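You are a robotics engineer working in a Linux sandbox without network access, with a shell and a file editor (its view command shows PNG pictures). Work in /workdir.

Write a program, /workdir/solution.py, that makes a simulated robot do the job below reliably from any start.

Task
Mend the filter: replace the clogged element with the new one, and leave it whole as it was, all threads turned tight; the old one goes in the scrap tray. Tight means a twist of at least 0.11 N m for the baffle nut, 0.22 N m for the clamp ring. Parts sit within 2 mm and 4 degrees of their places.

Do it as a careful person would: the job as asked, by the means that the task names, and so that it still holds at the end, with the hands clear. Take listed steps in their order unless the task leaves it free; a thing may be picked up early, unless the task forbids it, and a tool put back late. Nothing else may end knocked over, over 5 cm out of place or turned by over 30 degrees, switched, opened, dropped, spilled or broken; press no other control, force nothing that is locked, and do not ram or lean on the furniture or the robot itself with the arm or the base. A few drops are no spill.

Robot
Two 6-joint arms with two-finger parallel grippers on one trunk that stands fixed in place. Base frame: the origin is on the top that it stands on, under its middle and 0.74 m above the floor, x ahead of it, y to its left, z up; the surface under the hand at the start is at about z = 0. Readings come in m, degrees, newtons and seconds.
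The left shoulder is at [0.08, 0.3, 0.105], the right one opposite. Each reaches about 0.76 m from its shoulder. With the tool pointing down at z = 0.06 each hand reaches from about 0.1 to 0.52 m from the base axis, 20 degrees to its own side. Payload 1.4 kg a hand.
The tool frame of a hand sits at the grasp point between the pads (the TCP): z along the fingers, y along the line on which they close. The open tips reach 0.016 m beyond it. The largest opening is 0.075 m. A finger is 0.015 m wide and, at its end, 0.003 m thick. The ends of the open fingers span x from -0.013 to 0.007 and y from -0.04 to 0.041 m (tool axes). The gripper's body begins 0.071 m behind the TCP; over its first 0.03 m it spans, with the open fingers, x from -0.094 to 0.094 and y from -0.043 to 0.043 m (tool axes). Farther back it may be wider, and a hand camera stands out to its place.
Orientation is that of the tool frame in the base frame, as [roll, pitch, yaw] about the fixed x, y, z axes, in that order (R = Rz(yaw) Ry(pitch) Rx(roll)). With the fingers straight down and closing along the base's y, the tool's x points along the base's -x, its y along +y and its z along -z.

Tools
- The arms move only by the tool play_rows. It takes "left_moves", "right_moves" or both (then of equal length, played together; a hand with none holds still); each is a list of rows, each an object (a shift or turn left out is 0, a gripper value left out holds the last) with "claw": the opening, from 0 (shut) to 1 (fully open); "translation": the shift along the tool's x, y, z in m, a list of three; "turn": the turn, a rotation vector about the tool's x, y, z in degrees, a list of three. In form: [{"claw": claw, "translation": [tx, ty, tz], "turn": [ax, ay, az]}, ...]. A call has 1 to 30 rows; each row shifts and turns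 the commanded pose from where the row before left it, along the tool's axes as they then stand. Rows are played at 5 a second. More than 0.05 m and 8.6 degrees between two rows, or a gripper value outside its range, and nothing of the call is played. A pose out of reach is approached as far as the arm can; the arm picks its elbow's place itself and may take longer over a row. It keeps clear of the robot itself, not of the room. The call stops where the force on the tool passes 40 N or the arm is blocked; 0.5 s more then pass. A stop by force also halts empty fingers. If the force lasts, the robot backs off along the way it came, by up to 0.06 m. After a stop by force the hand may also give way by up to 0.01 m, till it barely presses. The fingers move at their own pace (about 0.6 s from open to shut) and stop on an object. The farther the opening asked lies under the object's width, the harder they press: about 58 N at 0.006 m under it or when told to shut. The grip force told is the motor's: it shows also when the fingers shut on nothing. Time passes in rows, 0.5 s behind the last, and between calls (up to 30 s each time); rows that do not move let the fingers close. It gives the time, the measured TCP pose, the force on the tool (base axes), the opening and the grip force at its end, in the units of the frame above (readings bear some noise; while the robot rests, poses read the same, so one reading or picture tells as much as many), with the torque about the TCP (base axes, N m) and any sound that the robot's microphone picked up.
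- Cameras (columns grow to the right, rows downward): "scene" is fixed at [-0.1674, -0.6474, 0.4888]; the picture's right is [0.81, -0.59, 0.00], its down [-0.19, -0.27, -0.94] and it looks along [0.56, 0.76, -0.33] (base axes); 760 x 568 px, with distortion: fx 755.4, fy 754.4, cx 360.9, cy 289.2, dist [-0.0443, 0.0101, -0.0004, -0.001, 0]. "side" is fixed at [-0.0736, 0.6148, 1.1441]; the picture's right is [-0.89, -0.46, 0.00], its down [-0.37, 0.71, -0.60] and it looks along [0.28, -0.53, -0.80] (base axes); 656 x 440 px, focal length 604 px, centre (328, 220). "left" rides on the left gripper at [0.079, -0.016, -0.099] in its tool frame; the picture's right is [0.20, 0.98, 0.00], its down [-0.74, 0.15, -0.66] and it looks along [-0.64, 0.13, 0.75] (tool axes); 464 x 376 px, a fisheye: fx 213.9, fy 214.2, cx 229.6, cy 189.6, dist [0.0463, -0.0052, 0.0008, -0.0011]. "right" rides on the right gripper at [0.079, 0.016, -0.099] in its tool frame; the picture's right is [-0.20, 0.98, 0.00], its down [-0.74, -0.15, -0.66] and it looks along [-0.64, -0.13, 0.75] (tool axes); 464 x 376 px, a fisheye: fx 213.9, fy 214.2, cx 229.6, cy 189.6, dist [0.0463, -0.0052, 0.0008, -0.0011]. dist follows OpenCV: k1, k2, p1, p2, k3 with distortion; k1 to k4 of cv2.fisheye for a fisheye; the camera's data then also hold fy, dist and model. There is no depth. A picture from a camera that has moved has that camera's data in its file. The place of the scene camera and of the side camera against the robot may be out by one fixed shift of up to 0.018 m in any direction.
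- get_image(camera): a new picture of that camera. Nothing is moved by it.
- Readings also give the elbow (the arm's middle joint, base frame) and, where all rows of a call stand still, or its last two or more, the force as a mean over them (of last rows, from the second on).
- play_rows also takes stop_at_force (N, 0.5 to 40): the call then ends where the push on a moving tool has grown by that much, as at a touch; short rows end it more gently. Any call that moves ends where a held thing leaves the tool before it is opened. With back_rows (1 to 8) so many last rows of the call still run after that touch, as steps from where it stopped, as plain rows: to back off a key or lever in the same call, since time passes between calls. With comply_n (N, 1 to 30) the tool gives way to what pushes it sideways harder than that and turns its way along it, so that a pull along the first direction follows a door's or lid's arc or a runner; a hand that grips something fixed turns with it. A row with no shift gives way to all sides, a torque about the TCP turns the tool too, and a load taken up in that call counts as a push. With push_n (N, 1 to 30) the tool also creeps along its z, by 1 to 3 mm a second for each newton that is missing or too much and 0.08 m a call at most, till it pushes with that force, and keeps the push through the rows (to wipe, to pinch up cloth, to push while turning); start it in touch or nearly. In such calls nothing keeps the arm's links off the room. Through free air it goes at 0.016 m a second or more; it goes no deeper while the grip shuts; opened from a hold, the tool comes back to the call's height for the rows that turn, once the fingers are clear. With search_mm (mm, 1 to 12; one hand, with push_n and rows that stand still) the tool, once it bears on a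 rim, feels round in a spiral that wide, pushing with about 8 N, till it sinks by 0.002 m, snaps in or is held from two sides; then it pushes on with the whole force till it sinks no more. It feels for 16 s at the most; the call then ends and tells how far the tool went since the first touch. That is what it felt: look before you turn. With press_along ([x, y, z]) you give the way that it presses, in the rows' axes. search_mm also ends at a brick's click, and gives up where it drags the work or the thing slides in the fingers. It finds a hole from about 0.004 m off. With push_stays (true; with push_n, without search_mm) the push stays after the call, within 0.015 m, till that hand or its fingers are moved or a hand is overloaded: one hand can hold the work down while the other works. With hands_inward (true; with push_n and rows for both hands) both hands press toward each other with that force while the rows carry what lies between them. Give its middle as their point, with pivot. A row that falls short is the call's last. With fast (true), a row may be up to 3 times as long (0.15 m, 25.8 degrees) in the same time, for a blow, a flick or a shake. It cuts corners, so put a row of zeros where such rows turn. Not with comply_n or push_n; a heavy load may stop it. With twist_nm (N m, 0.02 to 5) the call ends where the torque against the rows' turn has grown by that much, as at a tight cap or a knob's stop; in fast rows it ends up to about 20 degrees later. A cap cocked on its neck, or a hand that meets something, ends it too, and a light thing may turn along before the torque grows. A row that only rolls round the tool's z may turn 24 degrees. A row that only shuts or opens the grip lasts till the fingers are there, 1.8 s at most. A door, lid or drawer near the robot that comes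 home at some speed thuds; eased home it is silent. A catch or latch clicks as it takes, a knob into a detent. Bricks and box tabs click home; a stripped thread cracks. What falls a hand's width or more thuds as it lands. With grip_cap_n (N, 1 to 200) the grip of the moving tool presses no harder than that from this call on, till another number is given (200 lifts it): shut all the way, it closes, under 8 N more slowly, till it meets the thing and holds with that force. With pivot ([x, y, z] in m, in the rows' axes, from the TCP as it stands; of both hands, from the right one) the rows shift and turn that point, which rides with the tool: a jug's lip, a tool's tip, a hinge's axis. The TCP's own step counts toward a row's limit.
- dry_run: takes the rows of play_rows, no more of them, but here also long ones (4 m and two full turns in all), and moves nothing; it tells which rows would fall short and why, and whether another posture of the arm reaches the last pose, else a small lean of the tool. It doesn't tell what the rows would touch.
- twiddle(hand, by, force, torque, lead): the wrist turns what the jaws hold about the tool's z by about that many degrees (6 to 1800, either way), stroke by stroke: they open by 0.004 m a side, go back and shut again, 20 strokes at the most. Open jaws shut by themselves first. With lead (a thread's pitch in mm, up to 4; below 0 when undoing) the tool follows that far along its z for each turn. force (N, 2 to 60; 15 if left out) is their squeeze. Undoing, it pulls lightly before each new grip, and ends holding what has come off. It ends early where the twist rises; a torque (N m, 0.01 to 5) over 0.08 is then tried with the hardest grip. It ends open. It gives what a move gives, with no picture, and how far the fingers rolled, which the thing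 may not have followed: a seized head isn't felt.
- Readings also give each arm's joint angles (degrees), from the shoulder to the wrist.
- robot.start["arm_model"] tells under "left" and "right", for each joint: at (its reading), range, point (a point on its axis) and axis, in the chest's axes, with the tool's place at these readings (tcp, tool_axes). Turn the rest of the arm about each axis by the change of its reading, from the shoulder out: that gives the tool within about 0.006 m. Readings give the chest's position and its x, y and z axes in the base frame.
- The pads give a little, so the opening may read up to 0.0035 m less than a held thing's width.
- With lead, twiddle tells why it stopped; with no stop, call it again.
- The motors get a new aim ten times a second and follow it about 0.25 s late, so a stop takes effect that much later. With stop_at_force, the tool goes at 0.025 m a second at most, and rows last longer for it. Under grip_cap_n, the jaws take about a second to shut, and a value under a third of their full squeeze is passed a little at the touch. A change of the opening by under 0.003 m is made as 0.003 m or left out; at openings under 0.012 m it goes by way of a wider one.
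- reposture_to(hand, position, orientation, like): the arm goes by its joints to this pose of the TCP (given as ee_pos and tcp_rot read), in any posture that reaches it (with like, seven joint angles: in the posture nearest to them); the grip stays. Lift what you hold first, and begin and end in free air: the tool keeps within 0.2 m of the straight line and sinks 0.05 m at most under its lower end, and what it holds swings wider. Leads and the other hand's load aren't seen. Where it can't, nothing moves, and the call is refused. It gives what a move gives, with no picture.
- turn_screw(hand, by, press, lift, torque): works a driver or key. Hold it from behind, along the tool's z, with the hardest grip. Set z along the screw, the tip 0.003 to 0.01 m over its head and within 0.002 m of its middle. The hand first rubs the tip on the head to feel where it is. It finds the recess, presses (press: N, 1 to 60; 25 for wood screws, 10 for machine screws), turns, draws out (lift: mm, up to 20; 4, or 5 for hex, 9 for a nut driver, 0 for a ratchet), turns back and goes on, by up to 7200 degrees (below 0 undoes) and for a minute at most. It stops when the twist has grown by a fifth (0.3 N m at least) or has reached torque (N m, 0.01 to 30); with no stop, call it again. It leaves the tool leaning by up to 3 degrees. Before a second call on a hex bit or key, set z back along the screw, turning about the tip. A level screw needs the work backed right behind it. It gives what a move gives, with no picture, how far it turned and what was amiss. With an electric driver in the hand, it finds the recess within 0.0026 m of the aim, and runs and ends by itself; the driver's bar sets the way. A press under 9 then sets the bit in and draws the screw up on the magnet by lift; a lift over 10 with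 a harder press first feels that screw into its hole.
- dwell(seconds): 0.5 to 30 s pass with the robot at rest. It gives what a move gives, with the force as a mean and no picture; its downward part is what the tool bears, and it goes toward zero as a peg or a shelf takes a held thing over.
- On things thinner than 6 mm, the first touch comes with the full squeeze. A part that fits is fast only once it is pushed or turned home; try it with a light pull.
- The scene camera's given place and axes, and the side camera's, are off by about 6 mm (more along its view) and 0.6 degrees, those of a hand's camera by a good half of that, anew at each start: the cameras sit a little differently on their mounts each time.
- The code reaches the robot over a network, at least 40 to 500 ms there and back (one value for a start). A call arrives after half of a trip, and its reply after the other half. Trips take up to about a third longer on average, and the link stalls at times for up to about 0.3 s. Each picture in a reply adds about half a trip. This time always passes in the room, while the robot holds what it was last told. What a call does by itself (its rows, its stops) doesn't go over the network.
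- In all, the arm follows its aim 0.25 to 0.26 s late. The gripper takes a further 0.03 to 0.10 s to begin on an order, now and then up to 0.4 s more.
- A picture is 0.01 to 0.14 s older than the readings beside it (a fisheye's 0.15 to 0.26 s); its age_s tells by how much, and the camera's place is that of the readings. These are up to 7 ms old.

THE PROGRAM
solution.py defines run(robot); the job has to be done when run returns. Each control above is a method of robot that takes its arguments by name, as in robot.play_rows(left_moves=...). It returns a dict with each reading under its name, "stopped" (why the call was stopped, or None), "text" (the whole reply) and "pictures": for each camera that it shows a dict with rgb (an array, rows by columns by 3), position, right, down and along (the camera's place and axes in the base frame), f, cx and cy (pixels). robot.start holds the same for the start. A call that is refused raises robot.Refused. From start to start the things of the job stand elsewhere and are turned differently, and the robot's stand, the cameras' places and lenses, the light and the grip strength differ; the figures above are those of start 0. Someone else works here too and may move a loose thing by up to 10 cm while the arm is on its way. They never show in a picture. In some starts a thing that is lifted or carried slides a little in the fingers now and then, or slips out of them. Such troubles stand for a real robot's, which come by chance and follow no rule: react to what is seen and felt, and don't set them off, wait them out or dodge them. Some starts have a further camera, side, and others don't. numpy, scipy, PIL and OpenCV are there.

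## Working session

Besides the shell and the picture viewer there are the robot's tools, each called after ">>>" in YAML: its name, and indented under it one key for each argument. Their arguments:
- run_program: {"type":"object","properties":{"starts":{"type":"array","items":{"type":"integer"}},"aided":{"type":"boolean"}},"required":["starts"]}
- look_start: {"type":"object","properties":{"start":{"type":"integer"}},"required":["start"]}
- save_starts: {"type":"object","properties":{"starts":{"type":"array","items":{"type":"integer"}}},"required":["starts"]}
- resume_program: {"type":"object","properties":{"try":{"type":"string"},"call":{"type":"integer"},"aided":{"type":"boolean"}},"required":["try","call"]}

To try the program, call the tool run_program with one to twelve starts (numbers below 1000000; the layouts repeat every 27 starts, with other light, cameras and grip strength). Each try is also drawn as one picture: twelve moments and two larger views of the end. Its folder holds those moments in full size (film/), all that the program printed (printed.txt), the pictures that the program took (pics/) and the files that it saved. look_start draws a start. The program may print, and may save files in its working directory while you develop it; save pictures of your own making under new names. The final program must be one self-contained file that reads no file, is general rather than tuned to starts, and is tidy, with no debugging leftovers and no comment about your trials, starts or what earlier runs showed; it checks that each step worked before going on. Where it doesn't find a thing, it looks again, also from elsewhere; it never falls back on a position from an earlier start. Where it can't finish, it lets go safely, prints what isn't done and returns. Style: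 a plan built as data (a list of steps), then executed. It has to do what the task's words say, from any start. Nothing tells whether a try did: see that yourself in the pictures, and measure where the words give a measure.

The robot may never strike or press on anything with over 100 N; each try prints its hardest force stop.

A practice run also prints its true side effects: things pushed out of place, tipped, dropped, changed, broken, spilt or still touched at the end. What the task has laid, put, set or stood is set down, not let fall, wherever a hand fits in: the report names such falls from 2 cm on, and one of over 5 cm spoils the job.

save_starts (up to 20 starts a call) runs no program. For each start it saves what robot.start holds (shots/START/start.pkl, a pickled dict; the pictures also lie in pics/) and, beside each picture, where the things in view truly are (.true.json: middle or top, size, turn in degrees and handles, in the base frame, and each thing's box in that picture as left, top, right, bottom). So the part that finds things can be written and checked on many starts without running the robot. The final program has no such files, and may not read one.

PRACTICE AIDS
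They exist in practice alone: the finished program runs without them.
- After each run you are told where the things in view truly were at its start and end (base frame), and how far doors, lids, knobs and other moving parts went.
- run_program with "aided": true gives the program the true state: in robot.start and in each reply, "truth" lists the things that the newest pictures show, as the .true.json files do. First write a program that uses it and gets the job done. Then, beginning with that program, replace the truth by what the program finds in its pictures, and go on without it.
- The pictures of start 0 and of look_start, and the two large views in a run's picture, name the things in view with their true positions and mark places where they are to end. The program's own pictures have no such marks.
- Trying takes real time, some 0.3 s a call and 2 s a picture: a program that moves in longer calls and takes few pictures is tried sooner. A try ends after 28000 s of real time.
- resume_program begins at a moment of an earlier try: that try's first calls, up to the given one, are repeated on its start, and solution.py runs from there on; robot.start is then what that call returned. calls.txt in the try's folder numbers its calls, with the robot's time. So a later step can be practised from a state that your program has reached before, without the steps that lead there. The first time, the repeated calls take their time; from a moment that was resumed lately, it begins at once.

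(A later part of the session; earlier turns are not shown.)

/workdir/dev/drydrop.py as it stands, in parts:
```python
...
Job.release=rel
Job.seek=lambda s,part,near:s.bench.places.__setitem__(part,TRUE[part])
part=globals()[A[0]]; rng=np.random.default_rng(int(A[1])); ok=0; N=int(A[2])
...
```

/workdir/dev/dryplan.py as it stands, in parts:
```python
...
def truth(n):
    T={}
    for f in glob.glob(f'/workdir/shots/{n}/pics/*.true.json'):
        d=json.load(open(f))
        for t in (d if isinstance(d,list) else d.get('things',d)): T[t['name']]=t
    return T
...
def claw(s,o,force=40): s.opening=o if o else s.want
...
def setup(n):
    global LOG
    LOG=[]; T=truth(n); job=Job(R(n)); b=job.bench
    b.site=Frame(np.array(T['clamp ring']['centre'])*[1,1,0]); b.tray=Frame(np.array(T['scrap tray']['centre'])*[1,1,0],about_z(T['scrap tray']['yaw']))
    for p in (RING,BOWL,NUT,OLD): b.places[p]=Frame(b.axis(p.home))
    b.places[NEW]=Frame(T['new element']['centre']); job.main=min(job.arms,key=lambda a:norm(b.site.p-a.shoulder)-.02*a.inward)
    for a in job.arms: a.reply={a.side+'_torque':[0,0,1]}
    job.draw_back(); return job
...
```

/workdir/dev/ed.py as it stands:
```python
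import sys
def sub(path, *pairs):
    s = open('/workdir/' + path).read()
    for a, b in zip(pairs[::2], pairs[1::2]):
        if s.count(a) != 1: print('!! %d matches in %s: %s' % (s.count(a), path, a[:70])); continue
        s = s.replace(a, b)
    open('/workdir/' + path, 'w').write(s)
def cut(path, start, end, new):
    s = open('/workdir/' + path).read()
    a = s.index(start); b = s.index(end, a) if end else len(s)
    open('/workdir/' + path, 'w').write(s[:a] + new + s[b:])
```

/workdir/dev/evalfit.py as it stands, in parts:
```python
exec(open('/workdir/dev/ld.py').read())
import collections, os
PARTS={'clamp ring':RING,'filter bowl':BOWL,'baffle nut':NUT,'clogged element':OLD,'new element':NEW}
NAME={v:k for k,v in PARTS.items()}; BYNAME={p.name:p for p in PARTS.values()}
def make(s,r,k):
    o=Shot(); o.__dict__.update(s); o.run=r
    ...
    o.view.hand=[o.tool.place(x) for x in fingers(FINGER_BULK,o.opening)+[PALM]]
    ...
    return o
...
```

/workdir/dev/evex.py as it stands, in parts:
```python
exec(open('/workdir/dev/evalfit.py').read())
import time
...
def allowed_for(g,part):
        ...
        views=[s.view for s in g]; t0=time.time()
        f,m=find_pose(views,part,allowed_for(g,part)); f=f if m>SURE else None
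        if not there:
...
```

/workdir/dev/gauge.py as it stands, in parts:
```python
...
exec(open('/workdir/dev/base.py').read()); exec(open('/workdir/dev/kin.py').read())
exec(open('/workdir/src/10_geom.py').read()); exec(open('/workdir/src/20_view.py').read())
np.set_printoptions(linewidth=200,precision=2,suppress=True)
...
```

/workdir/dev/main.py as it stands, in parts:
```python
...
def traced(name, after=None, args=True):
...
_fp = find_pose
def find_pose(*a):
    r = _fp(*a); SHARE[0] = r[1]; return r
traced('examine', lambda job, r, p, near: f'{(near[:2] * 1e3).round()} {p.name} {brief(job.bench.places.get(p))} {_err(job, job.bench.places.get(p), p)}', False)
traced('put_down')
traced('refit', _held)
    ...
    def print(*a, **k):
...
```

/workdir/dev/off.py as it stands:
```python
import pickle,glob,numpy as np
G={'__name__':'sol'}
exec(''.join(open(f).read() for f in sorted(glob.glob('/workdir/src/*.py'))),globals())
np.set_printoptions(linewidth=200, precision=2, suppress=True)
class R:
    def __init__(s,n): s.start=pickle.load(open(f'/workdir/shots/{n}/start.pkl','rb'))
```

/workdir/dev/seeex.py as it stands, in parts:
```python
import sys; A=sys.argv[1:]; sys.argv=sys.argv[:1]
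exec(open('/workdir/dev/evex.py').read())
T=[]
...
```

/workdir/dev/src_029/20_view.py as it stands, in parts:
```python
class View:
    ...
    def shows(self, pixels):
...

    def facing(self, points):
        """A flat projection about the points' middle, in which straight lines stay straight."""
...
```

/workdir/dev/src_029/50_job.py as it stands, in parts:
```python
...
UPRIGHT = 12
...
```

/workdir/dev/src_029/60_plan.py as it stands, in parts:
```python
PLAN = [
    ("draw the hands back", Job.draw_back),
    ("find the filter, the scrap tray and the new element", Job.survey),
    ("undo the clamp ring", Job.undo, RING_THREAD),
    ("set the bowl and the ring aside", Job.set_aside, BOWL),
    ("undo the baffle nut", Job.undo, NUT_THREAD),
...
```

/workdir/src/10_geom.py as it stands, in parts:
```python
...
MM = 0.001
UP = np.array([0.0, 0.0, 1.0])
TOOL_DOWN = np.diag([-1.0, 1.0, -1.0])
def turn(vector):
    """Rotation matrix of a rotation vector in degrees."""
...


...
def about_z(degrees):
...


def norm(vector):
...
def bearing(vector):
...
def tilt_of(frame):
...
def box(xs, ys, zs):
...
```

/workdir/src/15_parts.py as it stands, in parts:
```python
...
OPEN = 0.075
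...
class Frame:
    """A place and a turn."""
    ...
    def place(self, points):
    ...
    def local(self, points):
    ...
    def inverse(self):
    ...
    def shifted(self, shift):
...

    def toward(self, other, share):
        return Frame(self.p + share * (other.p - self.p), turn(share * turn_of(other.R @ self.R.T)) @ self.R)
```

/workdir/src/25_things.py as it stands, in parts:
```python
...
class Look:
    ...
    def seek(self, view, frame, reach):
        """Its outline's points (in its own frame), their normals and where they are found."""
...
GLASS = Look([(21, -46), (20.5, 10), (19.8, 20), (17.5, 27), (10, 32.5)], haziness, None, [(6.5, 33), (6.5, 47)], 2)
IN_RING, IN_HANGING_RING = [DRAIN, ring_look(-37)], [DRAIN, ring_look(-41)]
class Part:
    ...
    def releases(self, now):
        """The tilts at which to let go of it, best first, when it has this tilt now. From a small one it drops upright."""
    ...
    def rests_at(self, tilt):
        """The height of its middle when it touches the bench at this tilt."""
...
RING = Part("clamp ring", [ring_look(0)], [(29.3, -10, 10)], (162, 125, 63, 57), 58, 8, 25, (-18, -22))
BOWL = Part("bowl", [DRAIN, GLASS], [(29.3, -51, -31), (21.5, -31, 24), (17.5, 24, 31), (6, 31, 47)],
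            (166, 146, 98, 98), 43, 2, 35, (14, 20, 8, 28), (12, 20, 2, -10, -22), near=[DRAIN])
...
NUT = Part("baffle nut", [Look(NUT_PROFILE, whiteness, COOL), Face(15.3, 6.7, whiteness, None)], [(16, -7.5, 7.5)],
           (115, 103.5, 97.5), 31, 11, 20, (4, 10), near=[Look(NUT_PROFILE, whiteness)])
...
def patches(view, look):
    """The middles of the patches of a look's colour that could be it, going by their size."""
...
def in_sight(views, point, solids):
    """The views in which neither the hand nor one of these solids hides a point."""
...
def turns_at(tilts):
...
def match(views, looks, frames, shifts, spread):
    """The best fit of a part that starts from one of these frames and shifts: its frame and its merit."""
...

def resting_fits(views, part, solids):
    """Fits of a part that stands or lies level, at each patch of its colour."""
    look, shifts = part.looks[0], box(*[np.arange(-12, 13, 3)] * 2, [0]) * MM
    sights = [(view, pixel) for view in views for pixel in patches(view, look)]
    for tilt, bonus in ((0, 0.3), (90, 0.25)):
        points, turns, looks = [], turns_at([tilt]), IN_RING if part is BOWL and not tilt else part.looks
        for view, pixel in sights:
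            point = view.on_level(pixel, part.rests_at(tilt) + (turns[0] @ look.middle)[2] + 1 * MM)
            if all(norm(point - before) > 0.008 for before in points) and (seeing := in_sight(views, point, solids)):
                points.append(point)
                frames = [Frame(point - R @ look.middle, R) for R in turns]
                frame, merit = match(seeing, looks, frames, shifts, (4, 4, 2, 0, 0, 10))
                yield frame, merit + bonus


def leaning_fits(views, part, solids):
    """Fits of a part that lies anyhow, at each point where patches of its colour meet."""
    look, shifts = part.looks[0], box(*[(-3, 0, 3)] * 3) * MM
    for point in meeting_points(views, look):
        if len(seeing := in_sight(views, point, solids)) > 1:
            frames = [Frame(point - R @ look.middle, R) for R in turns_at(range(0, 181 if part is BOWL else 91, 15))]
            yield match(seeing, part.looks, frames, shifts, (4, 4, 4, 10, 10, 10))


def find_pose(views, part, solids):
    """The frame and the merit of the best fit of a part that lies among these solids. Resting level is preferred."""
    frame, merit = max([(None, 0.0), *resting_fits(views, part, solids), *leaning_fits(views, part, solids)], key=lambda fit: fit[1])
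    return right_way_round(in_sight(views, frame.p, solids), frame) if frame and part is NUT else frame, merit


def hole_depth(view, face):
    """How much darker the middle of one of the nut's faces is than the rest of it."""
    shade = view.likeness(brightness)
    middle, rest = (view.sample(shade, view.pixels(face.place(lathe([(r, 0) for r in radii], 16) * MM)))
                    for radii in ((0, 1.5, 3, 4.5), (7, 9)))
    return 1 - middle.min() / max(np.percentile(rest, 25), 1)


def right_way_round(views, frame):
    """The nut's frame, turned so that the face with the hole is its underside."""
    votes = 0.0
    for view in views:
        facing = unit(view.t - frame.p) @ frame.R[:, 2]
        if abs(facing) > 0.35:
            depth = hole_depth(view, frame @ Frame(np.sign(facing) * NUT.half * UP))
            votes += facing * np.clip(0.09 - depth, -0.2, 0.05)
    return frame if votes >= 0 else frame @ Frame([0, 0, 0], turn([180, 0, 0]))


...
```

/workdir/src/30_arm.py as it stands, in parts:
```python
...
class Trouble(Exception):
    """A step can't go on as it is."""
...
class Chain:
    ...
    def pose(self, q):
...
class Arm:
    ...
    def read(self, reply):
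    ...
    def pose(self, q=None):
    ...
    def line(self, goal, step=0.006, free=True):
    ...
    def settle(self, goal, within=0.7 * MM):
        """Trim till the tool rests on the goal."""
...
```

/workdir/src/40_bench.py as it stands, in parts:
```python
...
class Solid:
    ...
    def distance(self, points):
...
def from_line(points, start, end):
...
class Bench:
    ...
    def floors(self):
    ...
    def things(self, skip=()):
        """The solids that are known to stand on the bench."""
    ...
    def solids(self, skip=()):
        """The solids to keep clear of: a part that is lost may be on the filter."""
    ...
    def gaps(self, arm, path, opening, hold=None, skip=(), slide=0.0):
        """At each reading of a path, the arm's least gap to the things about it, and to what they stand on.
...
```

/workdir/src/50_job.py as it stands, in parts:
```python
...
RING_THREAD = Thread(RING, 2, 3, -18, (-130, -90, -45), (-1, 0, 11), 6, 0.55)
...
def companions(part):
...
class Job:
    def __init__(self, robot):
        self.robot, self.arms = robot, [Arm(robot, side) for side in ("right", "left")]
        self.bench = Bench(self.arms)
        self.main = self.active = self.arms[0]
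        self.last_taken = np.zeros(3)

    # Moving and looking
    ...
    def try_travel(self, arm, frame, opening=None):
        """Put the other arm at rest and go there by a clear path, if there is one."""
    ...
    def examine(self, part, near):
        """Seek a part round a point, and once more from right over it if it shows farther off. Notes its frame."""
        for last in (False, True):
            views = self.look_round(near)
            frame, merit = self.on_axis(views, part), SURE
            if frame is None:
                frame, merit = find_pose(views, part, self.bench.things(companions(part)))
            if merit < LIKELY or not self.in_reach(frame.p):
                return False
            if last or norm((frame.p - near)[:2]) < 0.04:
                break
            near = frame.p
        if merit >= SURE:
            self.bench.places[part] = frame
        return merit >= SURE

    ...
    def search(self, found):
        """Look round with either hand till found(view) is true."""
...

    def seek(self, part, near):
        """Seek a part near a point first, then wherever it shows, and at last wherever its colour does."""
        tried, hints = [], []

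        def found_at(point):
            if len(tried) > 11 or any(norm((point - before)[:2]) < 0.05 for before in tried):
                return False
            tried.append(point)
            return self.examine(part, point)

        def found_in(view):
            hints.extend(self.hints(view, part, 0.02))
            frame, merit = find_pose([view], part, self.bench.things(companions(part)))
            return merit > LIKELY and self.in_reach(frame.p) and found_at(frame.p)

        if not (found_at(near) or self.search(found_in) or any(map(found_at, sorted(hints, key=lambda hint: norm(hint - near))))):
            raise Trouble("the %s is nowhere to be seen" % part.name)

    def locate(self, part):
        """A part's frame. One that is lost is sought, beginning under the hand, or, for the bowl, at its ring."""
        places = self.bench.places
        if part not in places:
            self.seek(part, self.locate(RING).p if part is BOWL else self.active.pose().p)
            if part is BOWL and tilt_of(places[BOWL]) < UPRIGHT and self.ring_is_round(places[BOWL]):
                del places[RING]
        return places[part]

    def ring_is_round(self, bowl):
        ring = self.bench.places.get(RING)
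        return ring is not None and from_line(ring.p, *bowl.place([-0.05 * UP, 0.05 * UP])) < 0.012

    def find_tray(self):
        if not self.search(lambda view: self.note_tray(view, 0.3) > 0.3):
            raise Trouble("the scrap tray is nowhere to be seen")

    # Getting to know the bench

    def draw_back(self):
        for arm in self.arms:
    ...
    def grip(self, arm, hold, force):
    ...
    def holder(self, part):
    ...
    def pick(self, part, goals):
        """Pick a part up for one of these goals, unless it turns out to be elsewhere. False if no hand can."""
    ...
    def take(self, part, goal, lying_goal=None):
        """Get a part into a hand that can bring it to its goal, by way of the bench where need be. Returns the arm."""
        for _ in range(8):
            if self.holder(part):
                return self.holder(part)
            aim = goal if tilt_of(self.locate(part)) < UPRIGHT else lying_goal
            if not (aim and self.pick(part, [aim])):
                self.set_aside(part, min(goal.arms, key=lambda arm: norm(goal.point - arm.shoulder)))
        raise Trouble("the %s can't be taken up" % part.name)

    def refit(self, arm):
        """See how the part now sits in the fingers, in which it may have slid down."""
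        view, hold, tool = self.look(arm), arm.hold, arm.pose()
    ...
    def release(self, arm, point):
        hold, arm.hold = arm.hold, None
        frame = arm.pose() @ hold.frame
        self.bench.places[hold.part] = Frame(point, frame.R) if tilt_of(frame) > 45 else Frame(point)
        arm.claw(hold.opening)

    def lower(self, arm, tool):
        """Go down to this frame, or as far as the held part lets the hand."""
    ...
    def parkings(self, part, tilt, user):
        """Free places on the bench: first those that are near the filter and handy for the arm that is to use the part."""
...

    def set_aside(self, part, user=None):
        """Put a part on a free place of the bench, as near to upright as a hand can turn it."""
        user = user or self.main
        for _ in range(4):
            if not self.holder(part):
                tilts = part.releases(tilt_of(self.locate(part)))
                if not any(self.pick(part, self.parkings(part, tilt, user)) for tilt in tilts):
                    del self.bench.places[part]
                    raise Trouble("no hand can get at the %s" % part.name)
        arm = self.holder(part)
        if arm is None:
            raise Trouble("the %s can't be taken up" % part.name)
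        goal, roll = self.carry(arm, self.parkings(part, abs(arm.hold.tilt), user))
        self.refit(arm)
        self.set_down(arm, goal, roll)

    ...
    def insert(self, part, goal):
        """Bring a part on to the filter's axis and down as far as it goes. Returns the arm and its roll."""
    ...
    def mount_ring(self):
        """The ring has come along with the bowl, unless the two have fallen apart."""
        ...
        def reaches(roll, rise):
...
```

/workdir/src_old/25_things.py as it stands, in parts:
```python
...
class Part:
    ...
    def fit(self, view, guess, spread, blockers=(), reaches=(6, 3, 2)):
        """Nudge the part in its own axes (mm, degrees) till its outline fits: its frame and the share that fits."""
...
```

```bash
cd /workdir && cat > /tmp/e.py <<'E'
import sys; sys.path.insert(0,'/workdir/dev')
from ed import *
T='src/25_things.py'; J='src/50_job.py'
sub(T,'''    for tilt, bonus in ((0, 0.3), (90, 0.25)):
        points, turns, looks = [], turns_at([tilt]), IN_RING if part is BOWL and not tilt else part.looks
''','''    for tilt, looks, bonus in ((0, part.looks, 0.3), (0, IN_RING, 0.3) if part is BOWL else (90, part.looks, 0.25)):
        points, turns = [], turns_at([tilt])
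''','turns_at(range(0, 181 if part is BOWL else 91, 15))','turns_at(range(0, 91, 15))')
cut(T,'def find_pose(views, part, solids):','def hole_depth','''def lies_flat(frame):
    return abs(frame.R[2, 2]) > 0.8


def toppled_fits(views, ring):
    """Fits of the bowl that lies through the ring on edge, or leans in the ring that lies flat, with its drain hidden.

    Each way to rest is a tilt, and how many mm towards the dome from the bowl's middle the ring then is.
    """
    looks, rests = (([GLASS], [(135, 12), (128, 8)]) if lies_flat(ring) else
                    (BOWL.looks, [(100, -36), (102, -25), (104, -15), (108, -6), (116, 3)]))
    frames = [Frame(ring.p * [1, 1, 0] + about_z(yaw) @ [-along * MM, 0, BOWL.rests_at(tilt)], about_z(yaw) @ turn([0, tilt, 0]))
              for tilt, along in rests for yaw in range(0, 360, 10)]
    frame, merit = match(views, looks, frames, box(*[np.arange(-6, 7, 3)] * 2, [0]) * MM, (4, 4, 2, 4, 4, 6))
    yield frame, merit + 0.35


def find_pose(views, part, solids, ring=None):
    """The frame and the merit of the best fit of a part that lies among these solids. Resting level is preferred."""
    fits = [(None, 0.0), *resting_fits(views, part, solids)]
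    if part is not BOWL:
        fits += leaning_fits(views, part, solids)
    elif ring and len(seeing := in_sight(views, ring.p, solids)) > 1:
        fits += toppled_fits(seeing, ring)
    frame, merit = max(fits, key=lambda fit: fit[1])
    return right_way_round(in_sight(views, frame.p, solids), frame) if frame and part is NUT else frame, merit


''')
sub(J,'find_pose(views, part, self.bench.things(companions(part)))','find_pose(views, part, self.bench.things(companions(part)), self.bench.places.get(RING))',
'from_line(ring.p, *bowl.place([-0.05 * UP, 0.05 * UP])) < 0.012','from_line(ring.p, *bowl.place([-0.05 * UP, 0.005 * UP])) < 0.012',
'''    def set_aside(self, part, user=None):''','''    def thread_ring(self):
        """Slide the overturned ring along the bowl that leans in it, till it stands on edge with the bowl lying through it."""
        bowl, ring = self.bench.places[BOWL], self.bench.places[RING]
        heading = about_z(bearing(bowl.R[:, 2]))
        marks = [Frame(point, heading @ turn([0, tilt, 0])) for point, tilt in (
            (ring.p, 180), (bowl.place(15 * MM * UP), 150), (bowl.place(-12 * MM * UP), tilt_of(bowl)),
            (bowl.p * [1, 1, 0] + heading @ [-24 * MM, 0, 30 * MM], 112))]
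        for lean, side, arm in product((35, 30, 40, 25, 45, 20, 50), (0, 180), self.arms):
            tool = Frame(ring.p, heading @ turn([0, lean, 0]) @ about_z(side) @ TOOL_DOWN) @ Frame(-10 * MM * UP)
            frames = [tool @ Frame(-0.04 * UP)] + [mark @ marks[0].inverse() @ tool for mark in marks]
            path = arm.reaches(frames + [frames[-1].shifted(0.05 * UP)])
            if (path and np.min(self.bench.gaps(arm, path, OPEN, skip=[BOWL, RING])) > -1 * MM
                    and self.bench.gaps(arm, path[:2], OPEN, skip=[RING])[0].min() > 2 * MM and self.try_travel(arm, frames[0], OPEN)):
                break
        else:
            raise Trouble("no hand can get at the clamp ring")
        del self.bench.places[BOWL], self.bench.places[RING]
        arm.settle(tool, 1.5 * MM)
        self.grip(arm, RING_THREAD.hold, RING.force)
        for frame in frames[2:]:
            arm.line(frame, 0.003, free=False)
        arm.claw(OPEN)
        arm.line(frames[-1].shifted(0.05 * UP))

    def set_aside(self, part, user=None):''',
'''            if not self.holder(part):
                tilts = part.releases(tilt_of(self.locate(part)))
                if not any(self.pick(part, self.parkings(part, tilt, user)) for tilt in tilts):
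                    del self.bench.places[part]
                    raise Trouble("no hand can get at the %s" % part.name)
''','''            if self.holder(part):
                break
            now = tilt_of(self.locate(part))
            if part is BOWL and now > 90 and lies_flat(self.locate(RING)):
                self.thread_ring()
            elif not any(self.pick(part, self.parkings(part, tilt, user)) for tilt in part.releases(now)):
                del self.bench.places[part]
                raise Trouble("no hand can get at the %s" % part.name)
''')
sub('dev/evex.py','f,m=find_pose(views,part,allowed_for(g,part));','''rt=next((s.truth['clamp ring'] for s in g if s.truth.get('clamp ring')),None); ring=rt and Frame(rt[0],turn([0,rt[1],0]))
        f,m=find_pose(views,part,allowed_for(g,part),ring);''')
E
python3 /tmp/e.py; python3 dev/evex.py '033*' BOWL | tail -22 | cut -c1-120
```

```text
033_start14 176 bowl [ 205. -357.   25.] 104 -> None None 1.49 1.9s
033_start19 186 bowl [251.  -2. 131.] 34 -> None None 0.30 0.2s
033_start6 155 bowl [ 211. -270.   26.] 104 -> None None 0.35 1.7s
bow:none=3 bow:ok=26 bow:quiet=35 54s
```

```bash
cd /workdir && python3 dev/evex.py '033*' RING | tail -32 | cut -c1-120
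```

```text
033_start0 168 clamp ring [128.  89.  31.] 114 -> [0. 1. 1.] 63 1.86 1.9s
033_start0 184 clamp ring [128.  89.  31.] 114 -> [-1.  1.  0.] 63 1.73 0.7s
033_start0 197 clamp ring [128.  89.  31.] 114 -> [0. 2. 0.] 62 1.81 1.9s
033_start0 360 clamp ring [128.  89.  31.] 114 -> [-0.  2.  3.] 62 1.64 2.1s
033_start0 391 clamp ring [128.  89.  31.] 114 -> [-0.  1.  0.] 63 1.77 0.7s
033_start0 558 clamp ring [128.  89.  31.] 114 -> [-1.  2.  3.] 63 1.62 2.5s
033_start14 176 clamp ring [ 219. -354.   30.] 115 -> [ 1. -5.  3.] 59 1.59 1.3s
033_start14 188 clamp ring [ 219. -354.   30.] 115 -> [ 0. -6.  4.] 62 1.81 1.7s
033_start14 201 clamp ring [ 219. -354.   30.] 115 -> [-1. -7.  4.] 63 1.85 1.3s
033_start14 399 clamp ring [ 219. -354.   30.] 115 -> [-3. -6.  2.] 73 1.59 1.2s
033_start14 411 clamp ring [ 219. -354.   30.] 115 -> [ 0. -2.  5.] 64 1.90 0.6s
033_start2 183 clamp ring [306. -90.  16.] 167 -> [ 1. -0.  3.] 0 1.73 1.7s
033_start2 196 clamp ring [306. -90.  16.] 167 -> [ 1. -0.  1.] 0 1.56 1.0s
033_start2 209 clamp ring [306. -90.  16.] 167 -> [ 1. -1.  3.] 0 1.50 1.0s
033_start2 374 clamp ring FALSE [ 324. -105.   12.] 0 site [ 77. -89.  12.]
033_start2 406 clamp ring [306. -90.  16.] 167 -> None None 1.42 0.7s
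033_start2 566 clamp ring FALSE [ 324. -103.   11.] 0 site [ 77. -88.  11.]
033_start4 161 clamp ring [147. 181.  10.] 180 -> None None 0.00 0.0s
033_start4 198 clamp ring [147. 181.  10.] 180 -> [-2.  1. 10.] 0 1.90 0.8s
033_start4 211 clamp ring [147. 181.  10.] 180 -> [-2.  1.  9.] 0 1.96 1.5s
033_start4 417 clamp ring [147. 181.  10.] 180 -> [-2.  1. 10.] 0 1.89 0.6s
033_start6 155 clamp ring [ 225. -275.   30.] 116 -> [ 2. -3.  3.] 61 1.59 2.0s
033_start6 167 clamp ring [ 225. -275.   30.] 116 -> [ 1. -3.  3.] 62 1.59 0.7s
033_start6 180 clamp ring [ 225. -275.   30.] 116 -> [ 1. -3.  2.] 61 1.61 1.4s
033_start6 376 clamp ring [ 225. -275.   30.] 116 -> [ 1. -3.  2.] 62 1.76 1.4s
cla:false=2 cla:none=2 cla:ok=5 cla:quiet=34 cla:wrong=21 44s
```

```bash
cd /workdir && python3 dev/seeex.py 033_4:198:RING 033_2:196:RING 033_4:161:RING 033_2:406:RING
```

```text
(no output)
```

View /workdir/v/m.png

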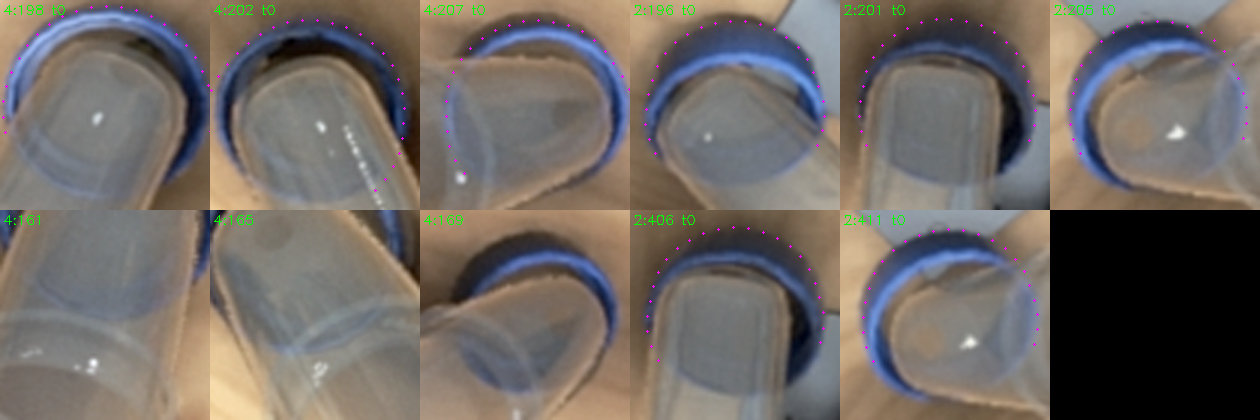

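```bash
cd /workdir && cat > /tmp/e.py <<'E'
import sys; sys.path.insert(0,'/workdir/dev')
from ed import *
J='src/50_job.py'
sub(J,'''        bowl, ring = self.bench.places[BOWL], self.bench.places[RING]
        heading''','''        bowl, ring = self.bench.places[BOWL], self.bench.places[RING].p * [1, 1, 0] + 12 * MM * UP
        heading''','(ring.p, 180), (bowl','(ring, 180), (bowl','tool = Frame(ring.p, heading','tool = Frame(ring, heading')
sub('dev/main.py',"traced('put_down')","traced('put_down'); traced('thread_ring')")
E
python3 /tmp/e.py; cat > /tmp/d.py <<'E'
import sys; sys.argv=sys.argv[:1]
exec(open('/workdir/dev/dryplan.py').read())
import io,contextlib
rng=np.random.default_rng(0); res=[]
Job.seek=lambda s,p,n:s.bench.places.__setitem__(p,Frame([.3,.3,.047]))
Job.locate=lambda s,p:s.bench.places.setdefault(p,Frame([.3,.3,.047]))
for k in range(24):
    n=int(rng.integers(27))
    with contextlib.redirect_stdout(io.StringIO()): job=setup(n)
    b=job.bench
    while True:
        p=np.r_[rng.uniform(.1,.36),rng.uniform(-.35,.35),0]; y=rng.uniform(0,360); B=k%2
        t,a=(135,12) if B else (104,-15)
        f=Frame(p+BOWL.rests_at(t)*UP,about_z(y)@turn([0,t,0])); r=Frame(p+about_z(y)@[a*MM,0,.01 if B else .03],about_z(y)@turn([0,0 if B else 115,0]))
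        if min(s.distance(f.place(BOWL.points)).min() for s in b.things([BOWL,RING]))>0 and b.floors()[1].distance(p)>.03 and b.floors()[0].distance(p)>.01: break
    b.places[BOWL],b.places[RING]=f,r; out=io.StringIO(); t0=time.time()
    with contextlib.redirect_stdout(out):
        try: job.thread_ring() if B else job.set_aside(BOWL); x='ok'
        except Trouble as e: x='FAIL '+str(e)
    print('B' if B else 'A',n,(p[:2]*1e3).round(),'site',(b.site.local(p)[:2]*1e3).round(),round(y),out.getvalue(),x,'%.0fs'%(time.time()-t0),flush=True)
E
python3 /tmp/d.py
```

```text
A 22 [ 170. -321.] site [ -90. -371.] 6  FAIL no hand can get at the bowl 6s
B 17 [311. 289.] site [ 51. 289.] 218  FAIL no hand can get at the clamp ring 0s
A 26 [ 290. -227.] site [  30. -277.] 311  bowl:r l59 r-39 g104 t10 ok 1s
B 19 [ 241. -140.] site [ -19. -140.] 152  ok 0s
A 10 [132. 119.] site [-78. 119.] 233  bowl:r l-59 r-27 g6 t10 ok 2s
B 0 [355. 130.] site [ 95. 180.] 234  ok 0s
A 22 [ 201. -255.] site [ -59. -305.] 260  bowl:r l54 r-50 g3 t10 ok 7s
B 18 [331. 304.] site [ 71. 404.] 129  ok 0s
A 18 [184.  66.] site [-76. 166.] 122  bowl:l l-44 r-5 g29 t10 ok 2s
B 15 [202. 273.] site [-58. 273.] 82  FAIL no hand can get at the clamp ring 0s
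A 19 [162. 264.] site [-98. 264.] 21  bowl:l l-1 r-20 g18 t90 ok 7s
B 16 [ 187. -245.] site [ -73. -295.] 162  FAIL no hand can get at the clamp ring 0s
A 24 [ 160. -314.] site [-100. -314.] 146  bowl:r l-39 r-11 g3 t90 ok 7s
B 21 [ 152. -286.] site [-108. -286.] 209  FAIL no hand can get at the clamp ring 0s
A 24 [ 195. -276.] site [ -65. -276.] 226  bowl:r l-39 r19 g2 t90 ok 9s
B 8 [341. -42.] site [131.   8.] 344  FAIL no hand can get at the clamp ring 0s
A 5 [211.  84.] site [-49. 134.] 358  bowl:l l-1 r-38 g26 t90 ok 6s
B 13 [347. -28.] site [187. -28.] 273  FAIL no hand can get at the clamp ring 0s
A 11 [238. 200.] site [-22. 250.] 149  bowl:l l-9 r1 g11 t90 ok 4s
B 13 [130. 160.] site [-30. 160.] 334  FAIL no hand can get at the clamp ring 0s
A 18 [ 349. -246.] site [  89. -146.] 350  bowl:r l24 r-18 g18 t90 ok 3s
B 26 [160. 211.] site [-100.  161.] 332  FAIL no hand can get at the clamp ring 0s
A 26 [240. -40.] site [-20. -90.] 335  bowl:r l-54 r115 g3 t10 ok 3s
B 7 [111. 162.] site [-149.   62.] 221  FAIL no hand can get at the clamp ring 0s
```

```bash
cd /workdir && cat > /tmp/d2.py <<'E'
import sys; sys.argv=sys.argv[:1]
exec(open('/workdir/dev/dryplan.py').read())
import io,contextlib,collections
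rng=np.random.default_rng(1); tot=collections.Counter()
for k in range(30):
    n=int(rng.integers(27))
    with contextlib.redirect_stdout(io.StringIO()):
        job=setup(n); b=job.bench; goal=job.parkings(BOWL,0,job.main)[0].point
    while True:
        p=(b.site.p+(goal-b.site.p)*rng.uniform()+rng.normal(0,.05,3))*[1,1,0]; y=rng.uniform(0,360)
        bowl=Frame(p+BOWL.rests_at(135)*UP,about_z(y)@turn([0,135,0])); ring=p+about_z(y)@[.012,0,.012]
        if min(s.distance(bowl.place(BOWL.points)).min() for s in b.things([BOWL,RING]))>0 and b.floors()[1].distance(p)>.03 and b.floors()[0].distance(p)>.01: break
    b.places[BOWL],b.places[RING]=bowl,Frame(ring); heading=about_z(y); c=collections.Counter(); ok=[]
    marks = [Frame(point, heading @ turn([0, tilt, 0])) for point, tilt in ((ring, 180), (bowl.place(15 * MM * UP), 150), (bowl.place(-12 * MM * UP), 135),(bowl.p * [1, 1, 0] + heading @ [-24 * MM, 0, 30 * MM], 115))]
    for lean, side, skew,arm in product(range(10,56,5), (0, 180),(0,20,-20,40,-40), job.arms):
        tool = Frame(ring, heading @ about_z(skew) @ turn([0, lean, 0]) @ about_z(side) @ TOOL_DOWN) @ Frame(-10 * MM * UP)
        frames = [tool @ Frame(-0.04 * UP)] + [mark @ marks[0].inverse() @ tool for mark in marks]
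        path = arm.reaches(frames + [frames[-1].shifted(0.05 * UP)])
        if not path: c['reach']+=1; continue
        th,fl=b.gaps(arm, path, OPEN, skip=[BOWL, RING])
        if th.min()<2*MM: c['things']+=1; continue
        if fl.min()<-1*MM: c['floor']+=1; continue
        if b.gaps(arm, path[:2], OPEN, skip=[RING])[0].min() < 2 * MM: c['bowl']+=1; continue
        ok.append((lean,side,skew))
    tot['any']+=bool(ok); tot['straight']+=any(o[2]==0 for o in ok); tot['narrow']+=any(o[2]==0 and 20<=o[0]<=50 for o in ok)
    if k<14: print((p[:2]*1e3).round(),round(y),dict(c),len(ok),ok[:3])
print(tot)
E
python3 /tmp/d2.py
```

```text
[ 143. -113.] 152 {'reach': 163, 'things': 35, 'floor': 2} 0 []
[ 280. -106.] 271 {'reach': 190, 'bowl': 2, 'floor': 6} 2 [(40, 180, -20), (45, 180, -20)]
[164.  35.] 101 {'reach': 187, 'things': 9, 'floor': 2} 2 [(10, 0, 0), (25, 0, 40)]
[ 286. -288.] 195 {'reach': 191, 'things': 9} 0 []
[138. -33.] 53 {'things': 16, 'reach': 176, 'floor': 4, 'bowl': 2} 2 [(15, 0, 20), (45, 180, 20)]
[190.  71.] 289 {'reach': 181, 'things': 13, 'floor': 1} 5 [(10, 0, -40), (15, 0, -40), (20, 0, -40)]
[240.  99.] 212 {'reach': 173, 'things': 27} 0 []
[ 88. -55.] 261 {'reach': 190, 'floor': 2, 'things': 7} 1 [(10, 0, 40)]
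[251. -71.] 123 {'things': 45, 'reach': 155} 0 []
[ 230. -165.] 92 {'floor': 11, 'reach': 161, 'things': 14, 'bowl': 2} 12 [(10, 0, -20), (10, 0, -40), (15, 0, 0)]
[ 278. -182.] 302 {'reach': 163, 'things': 33, 'floor': 4} 0 []
[35. 91.] 40 {'things': 38, 'reach': 162} 0 []
[178.  59.] 350 {'things': 80, 'reach': 120} 0 []
[165. -55.] 330 {'reach': 153, 'things': 47} 0 []
Counter({'any': 15, 'straight': 5, 'narrow': 1})
```

```bash
cd /workdir && cat > /tmp/e.py <<'E'
import sys; sys.path.insert(0,'/workdir/dev')
from ed import *
T='src/25_things.py'; J='src/50_job.py'
cut(J,'    def thread_ring(self):','    def set_aside(self, part, user=None):','')
sub(J,'''            if self.holder(part):
                break
            now = tilt_of(self.locate(part))
            if part is BOWL and now > 90 and lies_flat(self.locate(RING)):
                self.thread_ring()
            elif not any(self.pick(part, self.parkings(part, tilt, user)) for tilt in part.releases(now)):
                del self.bench.places[part]
                raise Trouble("no hand can get at the %s" % part.name)
''','''            if not self.holder(part):
                tilts = part.releases(tilt_of(self.locate(part)))
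                if not any(self.pick(part, self.parkings(part, tilt, user)) for tilt in tilts):
                    del self.bench.places[part]
                    raise Trouble("no hand can get at the %s" % part.name)
''','''                frame, merit = find_pose(views, part, self.bench.things(companions(part)), self.bench.places.get(RING))
''','''                ring = self.bench.places[RING] if part is BOWL and self.is_near_ring(near) else None
                frame, merit = find_pose(views, part, self.bench.things(companions(part)), ring)
''','''    def seek(self, part, near):
        """Seek a part near a point first, then wherever it shows, and at last wherever its colour does."""''',
'''    def seek(self, part, nears):
        """Seek a part near these points first, then wherever it shows, and at last wherever its colour does."""''',
'''        if not (found_at(near) or self.search(found_in) or any(map(found_at, sorted(hints, key=lambda hint: norm(hint - near))))):
''','''        if not (any(map(found_at, nears)) or self.search(found_in)
                or any(map(found_at, sorted(hints, key=lambda hint: norm(hint - nears[0]))))):
''','''        self.last_taken = np.zeros(3)
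''','''        self.last_taken, self.ring_top = np.zeros(3), UP
''','''        self.bench.places[hold.part] = Frame(point, frame.R) if tilt_of(frame) > 45 else Frame(point)
''','''        self.bench.places[hold.part] = Frame(point, frame.R) if tilt_of(frame) > 45 else Frame(point)
        if hold.part is RING:
            self.ring_top = frame.R[:, 2]
''')
cut(J,'    def locate(self, part):','    def ring_is_round','''    def locate(self, part):
        """A part's frame. One that is lost is sought, beginning under the hand, or, for the bowl, at its ring.

        The ring looks alike from both ends: it faces as the bowl that is in it does, or else as it last did.
        """
        places, hand = self.bench.places, self.active.pose().p
        if part not in places:
            self.seek(part, [self.locate(RING).p, hand] if part is BOWL else [hand])
            if part is BOWL and self.is_near_ring(places[BOWL].p, 0.042):
                self.ring_top = places[BOWL].R[:, 2]
            if part in (BOWL, RING):
                places[RING] = places[RING].facing(self.ring_top)
            if part is BOWL and tilt_of(places[BOWL]) < UPRIGHT and self.ring_is_round(places[BOWL]):
                del places[RING]
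        return places[part]

    def is_near_ring(self, point, within=0.06):
        return norm((point - self.bench.places[RING].p)[:2]) < within

''')
sub('src/10_geom.py','''    def toward(self, other, share):''','''    def facing(self, way):
        """Itself, or itself turned over, so that its z has this sense."""
        return self if self.R[:, 2] @ way >= 0 else Frame(self.p, self.R * [1, -1, -1])

    def toward(self, other, share):''')
cut(T,'def resting_fits(views, part, solids):','        for view, pixel in sights:','''def resting_fits(views, part, solids, ways):
    """Fits of a part that stands or lies level, at each patch of its colour. Each way is a tilt and how it then shows."""
    look, shifts = part.looks[0], box(*[np.arange(-12, 13, 3)] * 2, [0]) * MM
    sights = [(view, pixel) for view in views for pixel in patches(view, look)]
    for tilt, looks in ways:
        points, turns = [], turns_at([tilt])
''')
sub(T,'yield frame, merit + bonus','yield frame, merit + (0.25 if tilt else 0.3)',
'''def lies_flat(frame):
    return abs(frame.R[2, 2]) > 0.8


''','','if lies_flat(ring) else','if abs(ring.R[2, 2]) > 0.8 else',
'def toppled_fits(views, ring):\n    """Fits of','def toppled_fit(views, ring):\n    """The fit of','    yield frame, merit + 0.35','    return frame, merit + 0.35',
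'return frame if votes >= 0 else frame @ Frame([0, 0, 0], turn([180, 0, 0]))','return frame.facing(votes * frame.R[:, 2])')
cut(T,'def find_pose(views, part, solids, ring=None):','    return right_way_round','''def find_pose(views, part, solids, ring=None):
    """The frame and the merit of the best fit of a part that lies among these solids. Resting level is preferred.

    ring is the frame of the ring that the bowl is likely to be in.
    """
    if ring:
        fits = [*resting_fits(views, part, solids, [(0, IN_RING), (0, part.looks)])]
        fits += [toppled_fit(seeing, ring)] if len(seeing := in_sight(views, ring.p, solids)) > 1 else []
    else:
        fits = [*resting_fits(views, part, solids, [(0, part.looks), (90, part.looks)]), *leaning_fits(views, part, solids)]
    fits = [(frame, merit) for frame, merit in fits
            if frame and all(solid.distance(frame.place(part.points)).min() > -0.012 for solid in solids)]
    frame, merit = max(fits, key=lambda fit: fit[1], default=(None, 0.0))
''')
sub('dev/main.py',"; traced('thread_ring')","","def find_pose(*a):","def find_pose(*a):")
sub('dev/evex.py','ring=rt and Frame(rt[0],turn([0,rt[1],0]))','ring=Frame(rt[0],turn([0,rt[1],0])) if rt and part is BOWL and there else None')
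sub('dev/drydrop.py','Job.seek=lambda s,part,near:','Job.seek=lambda s,part,nears:')
E
python3 /tmp/e.py; python3 dev/evex.py '033*' BOWL | tail -12 | cut -c1-120; cat > /tmp/d.py <<'E'
import sys; sys.argv=sys.argv[:1]
exec(open('/workdir/dev/dryplan.py').read())
import io,contextlib
for n in (0,1,2,9,13,15,24,6):
    with contextlib.redirect_stdout(io.StringIO()):
        job=setup(n); b=job.bench
        for w,action,*th in PLAN[2:12]: action(job,*th)
    b.places[RING]=Frame(job.parkings(RING,0,job.main)[0].point); print(n,end=' ')
    try: job.mount_ring(); print(' ok')
    except Trouble as e: print('FAIL',e)
E
python3 /tmp/d.py
```

```text
!! 0 matches in src/10_geom.py:     def toward(self, other, share):
033_start14 176 bowl [ 205. -357.   25.] 104 -> None None 1.49 1.6s
033_start19 186 bowl [251.  -2. 131.] 34 -> None None 0.00 0.2s
033_start19 449 bowl FALSE [182. -33.  31.] 90 site [-63.  -1.  31.]
033_start6 155 bowl [ 211. -270.   26.] 104 -> None None 0.00 1.5s
033_start6 330 bowl FALSE [ 194. -259.   31.] 90 site [ -15. -184.   31.]
033_start6 526 bowl FALSE [ 193. -258.   31.] 90 site [ -16. -183.   31.]
bow:false=3 bow:none=3 bow:ok=26 bow:quiet=32 116s
0  clam:r l-18 r0 g29 clam:r l-18 r46 g26 clam:r l-18 r0 g29 clam:r l-18 r46 g26 clam:r l-18 r0 g29 clam:r l-18 r46 g26 clam:r l-18 r0 g29 clam:r l-18 r46 g26FAIL the clamp ring can't be taken up
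1  clam:r l-18 r15 g38 clam:l l-18 r0 g45 clam:r l-18 r15 g38 clam:l l-18 r0 g45 clam:r l-18 r15 g38 clam:l l-18 r0 g45 clam:r l-18 r15 g38 clam:l l-18 r0 g45FAIL the clamp ring can't be taken up
2  clam:r l-18 r46 g28 clam:l l-18 r-0 g31 clam:r l-18 r0 g31 clam:l l-18 r-0 g31 clam:r l-18 r0 g31 clam:l l-18 r-0 g31 clam:r l-18 r0 g31 clam:l l-18 r-0 g31FAIL the clamp ring can't be taken up
9  clam:l l-18 r45 g29 clam:l l-18 r44 g24 clam:l l-18 r45 g29 clam:l l-18 r44 g24 clam:l l-18 r45 g29 clam:l l-18 r44 g24 clam:l l-18 r45 g29 clam:l l-18 r44 g24FAIL the clamp ring can't be taken up
13  clam:r l-18 r38 g19 clam:r l-18 r36 g26 clam:r l-18 r37 g24 clam:r l-18 r36 g26 clam:r l-18 r37 g24 clam:r l-18 r36 g26 clam:r l-18 r37 g24 clam:r l-18 r36 g26FAIL the clamp ring can't be taken up
15  clam:r l-18 r0 g49 clam:l l-18 r0 g31 clam:r l-18 r0 g31 clam:l l-18 r0 g31 clam:r l-18 r0 g31 clam:l l-18 r0 g31 clam:r l-18 r0 g31 clam:l l-18 r0 g31FAIL the clamp ring can't be taken up
24  clam:r l-18 r-0 g49 clam:l l-18 r0 g31 clam:r l-18 r-0 g31 clam:l l-18 r0 g31 clam:r l-18 r-0 g31 clam:l l-18 r0 g31 clam:r l-18 r-0 g31 clam:l l-18 r0 g31FAIL the clamp ring can't be taken up
6  clam:r l-18 r44 g25 clam:r l-18 r-52 g27 clam:r l-18 r44 g25 clam:r l-18 r-52 g27 clam:r l-18 r44 g25 clam:r l-18 r-52 g27 clam:r l-18 r44 g25 clam:r l-18 r-52 g27FAIL the clamp ring can't be taken up
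```

```bash
cd /workdir && wc -l src/*.py && cat mk.sh && tail -5 dev/main.py && ls runs | tail -12
```

```text
   63 src/10_geom.py
   44 src/15_parts.py
  236 src/20_view.py
  330 src/25_things.py
  324 src/30_arm.py
  194 src/40_bench.py
  706 src/50_job.py
   46 src/60_plan.py
 1943 total
#!/bin/bash
cd /workdir; cat src/*.py "$@" > solution.py; python3 -m py_compile solution.py && wc -l solution.py
        else: print('DONE', robot.n)
    except Exception: traceback.print_exc(file=sys.stdout); said.append('EXCEPTION')
    sys.stdout.write(' ' * 2700 + '>> ' + ' / '.join([x for x in said if 'test drop' not in x][:3] + said[3:][-1:]) + '\n')
    save(site=job.bench.site and (job.bench.site.p, job.bench.site.R))
RESUME, LAST, DROPS, SPIN = None, 4, {3: 0}, 2
032_start13
032_start15
032_start24
032_start9
033_start0
033_start11
033_start14
033_start19
033_start2
033_start4
033_start6
033_start8
```

```bash
cd /workdir && cat src/10_geom.py src/15_parts.py
```

```text
from itertools import combinations, islice, product, takewhile

import cv2
import numpy as np
from scipy.ndimage import gaussian_filter1d, map_coordinates
from scipy.optimize import least_squares
from scipy.spatial import ConvexHull
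from scipy.spatial.transform import Rotation

MM = 0.001
UP = np.array([0.0, 0.0, 1.0])
TOOL_DOWN = np.diag([-1.0, 1.0, -1.0])


def turn(vector):
    """Rotation matrix of a rotation vector in degrees."""
    return cv2.Rodrigues(np.radians(np.asarray(vector, float)))[0]


def turn_of(matrix):
    return Rotation.from_matrix(matrix).as_rotvec(degrees=True)


def about_z(degrees):
    return turn([0, 0, degrees])


def norm(vector):
    return float(np.linalg.norm(vector))


def unit(vectors):
    return vectors / (np.linalg.norm(vectors, axis=-1, keepdims=True) + 1e-12)


def bearing(vector):
    return float(np.degrees(np.arctan2(vector[1], vector[0])))


def tilt_of(frame):
    return float(np.degrees(np.arccos(np.clip(frame.R[2, 2], -1, 1))))


def wrap(degrees):
    return (degrees + 180) % 360 - 180


def lathe(profile, count=48):
    """Points on a solid of revolution about z, from (radius, height) pairs."""
    a = np.linspace(0, 2 * np.pi, count, endpoint=False)
    return np.vstack([np.c_[r * np.cos(a), r * np.sin(a), np.full(count, z)] for r, z in profile])


def box(xs, ys, zs):
    return np.array([[x, y, z] for x in xs for y in ys for z in zs], float)


def jacobian(function, x, step):
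    """Value and forward-difference derivative of a function."""
    value = function(x)
    return value, np.stack([(function(x + step * e) - value) / step for e in np.eye(len(x))], -1)


WOOD = np.array([205, 170, 125], np.float32)
PLATE = box([-50, 50], [-75, 75], [0, 3]) * MM
HEAD_SOLIDS = [box([-33, 33], [-31, 31], [3, 45]) * MM, box([-11, 11], [-64, 64], [12, 34]) * MM,
               lathe([(30, 45), (30, 72), (23, 130), (5, 147)], 16) * MM]
FINGER = np.vstack([box([-5.6, 5.9], [0.2, 2.9], [16]), box([-38.2, 7.1], [0.2, 9.1], [-24])]) * MM
FINGER_BULK = np.vstack([FINGER, box([-92, 9], [0, 26], [-71]) * MM])
PALM = box([-94, 12], [-66, 66], [-71, -101]) * MM
OPEN = 0.075
UPRIGHT = 12


def fingers(shape, opening):
    return [(shape + [0, opening / 2, 0]) * [1, side, 1] for side in (-1, 1)]


class Frame:
    """A place and a turn."""

    def __init__(self, p, R=np.eye(3)):
        self.p, self.R = np.array(p, float), np.array(R, float)

    def place(self, points):
        return np.asarray(points) @ self.R.T + self.p

    def local(self, points):
        return (np.asarray(points) - self.p) @ self.R

    def __matmul__(self, other):
        return Frame(self.place(other.p), self.R @ other.R)

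    def inverse(self):
        return Frame(-self.p @ self.R, self.R.T)

    def shifted(self, shift):
        return Frame(self.p + shift, self.R)

    def turned(self, vector, pivot=None):
        pivot, R = self.p if pivot is None else pivot, turn(vector)
        return Frame(pivot + R @ (self.p - pivot), R @ self.R)

    def toward(self, other, share):
        return Frame(self.p + share * (other.p - self.p), turn(share * turn_of(other.R @ self.R.T)) @ self.R)
```

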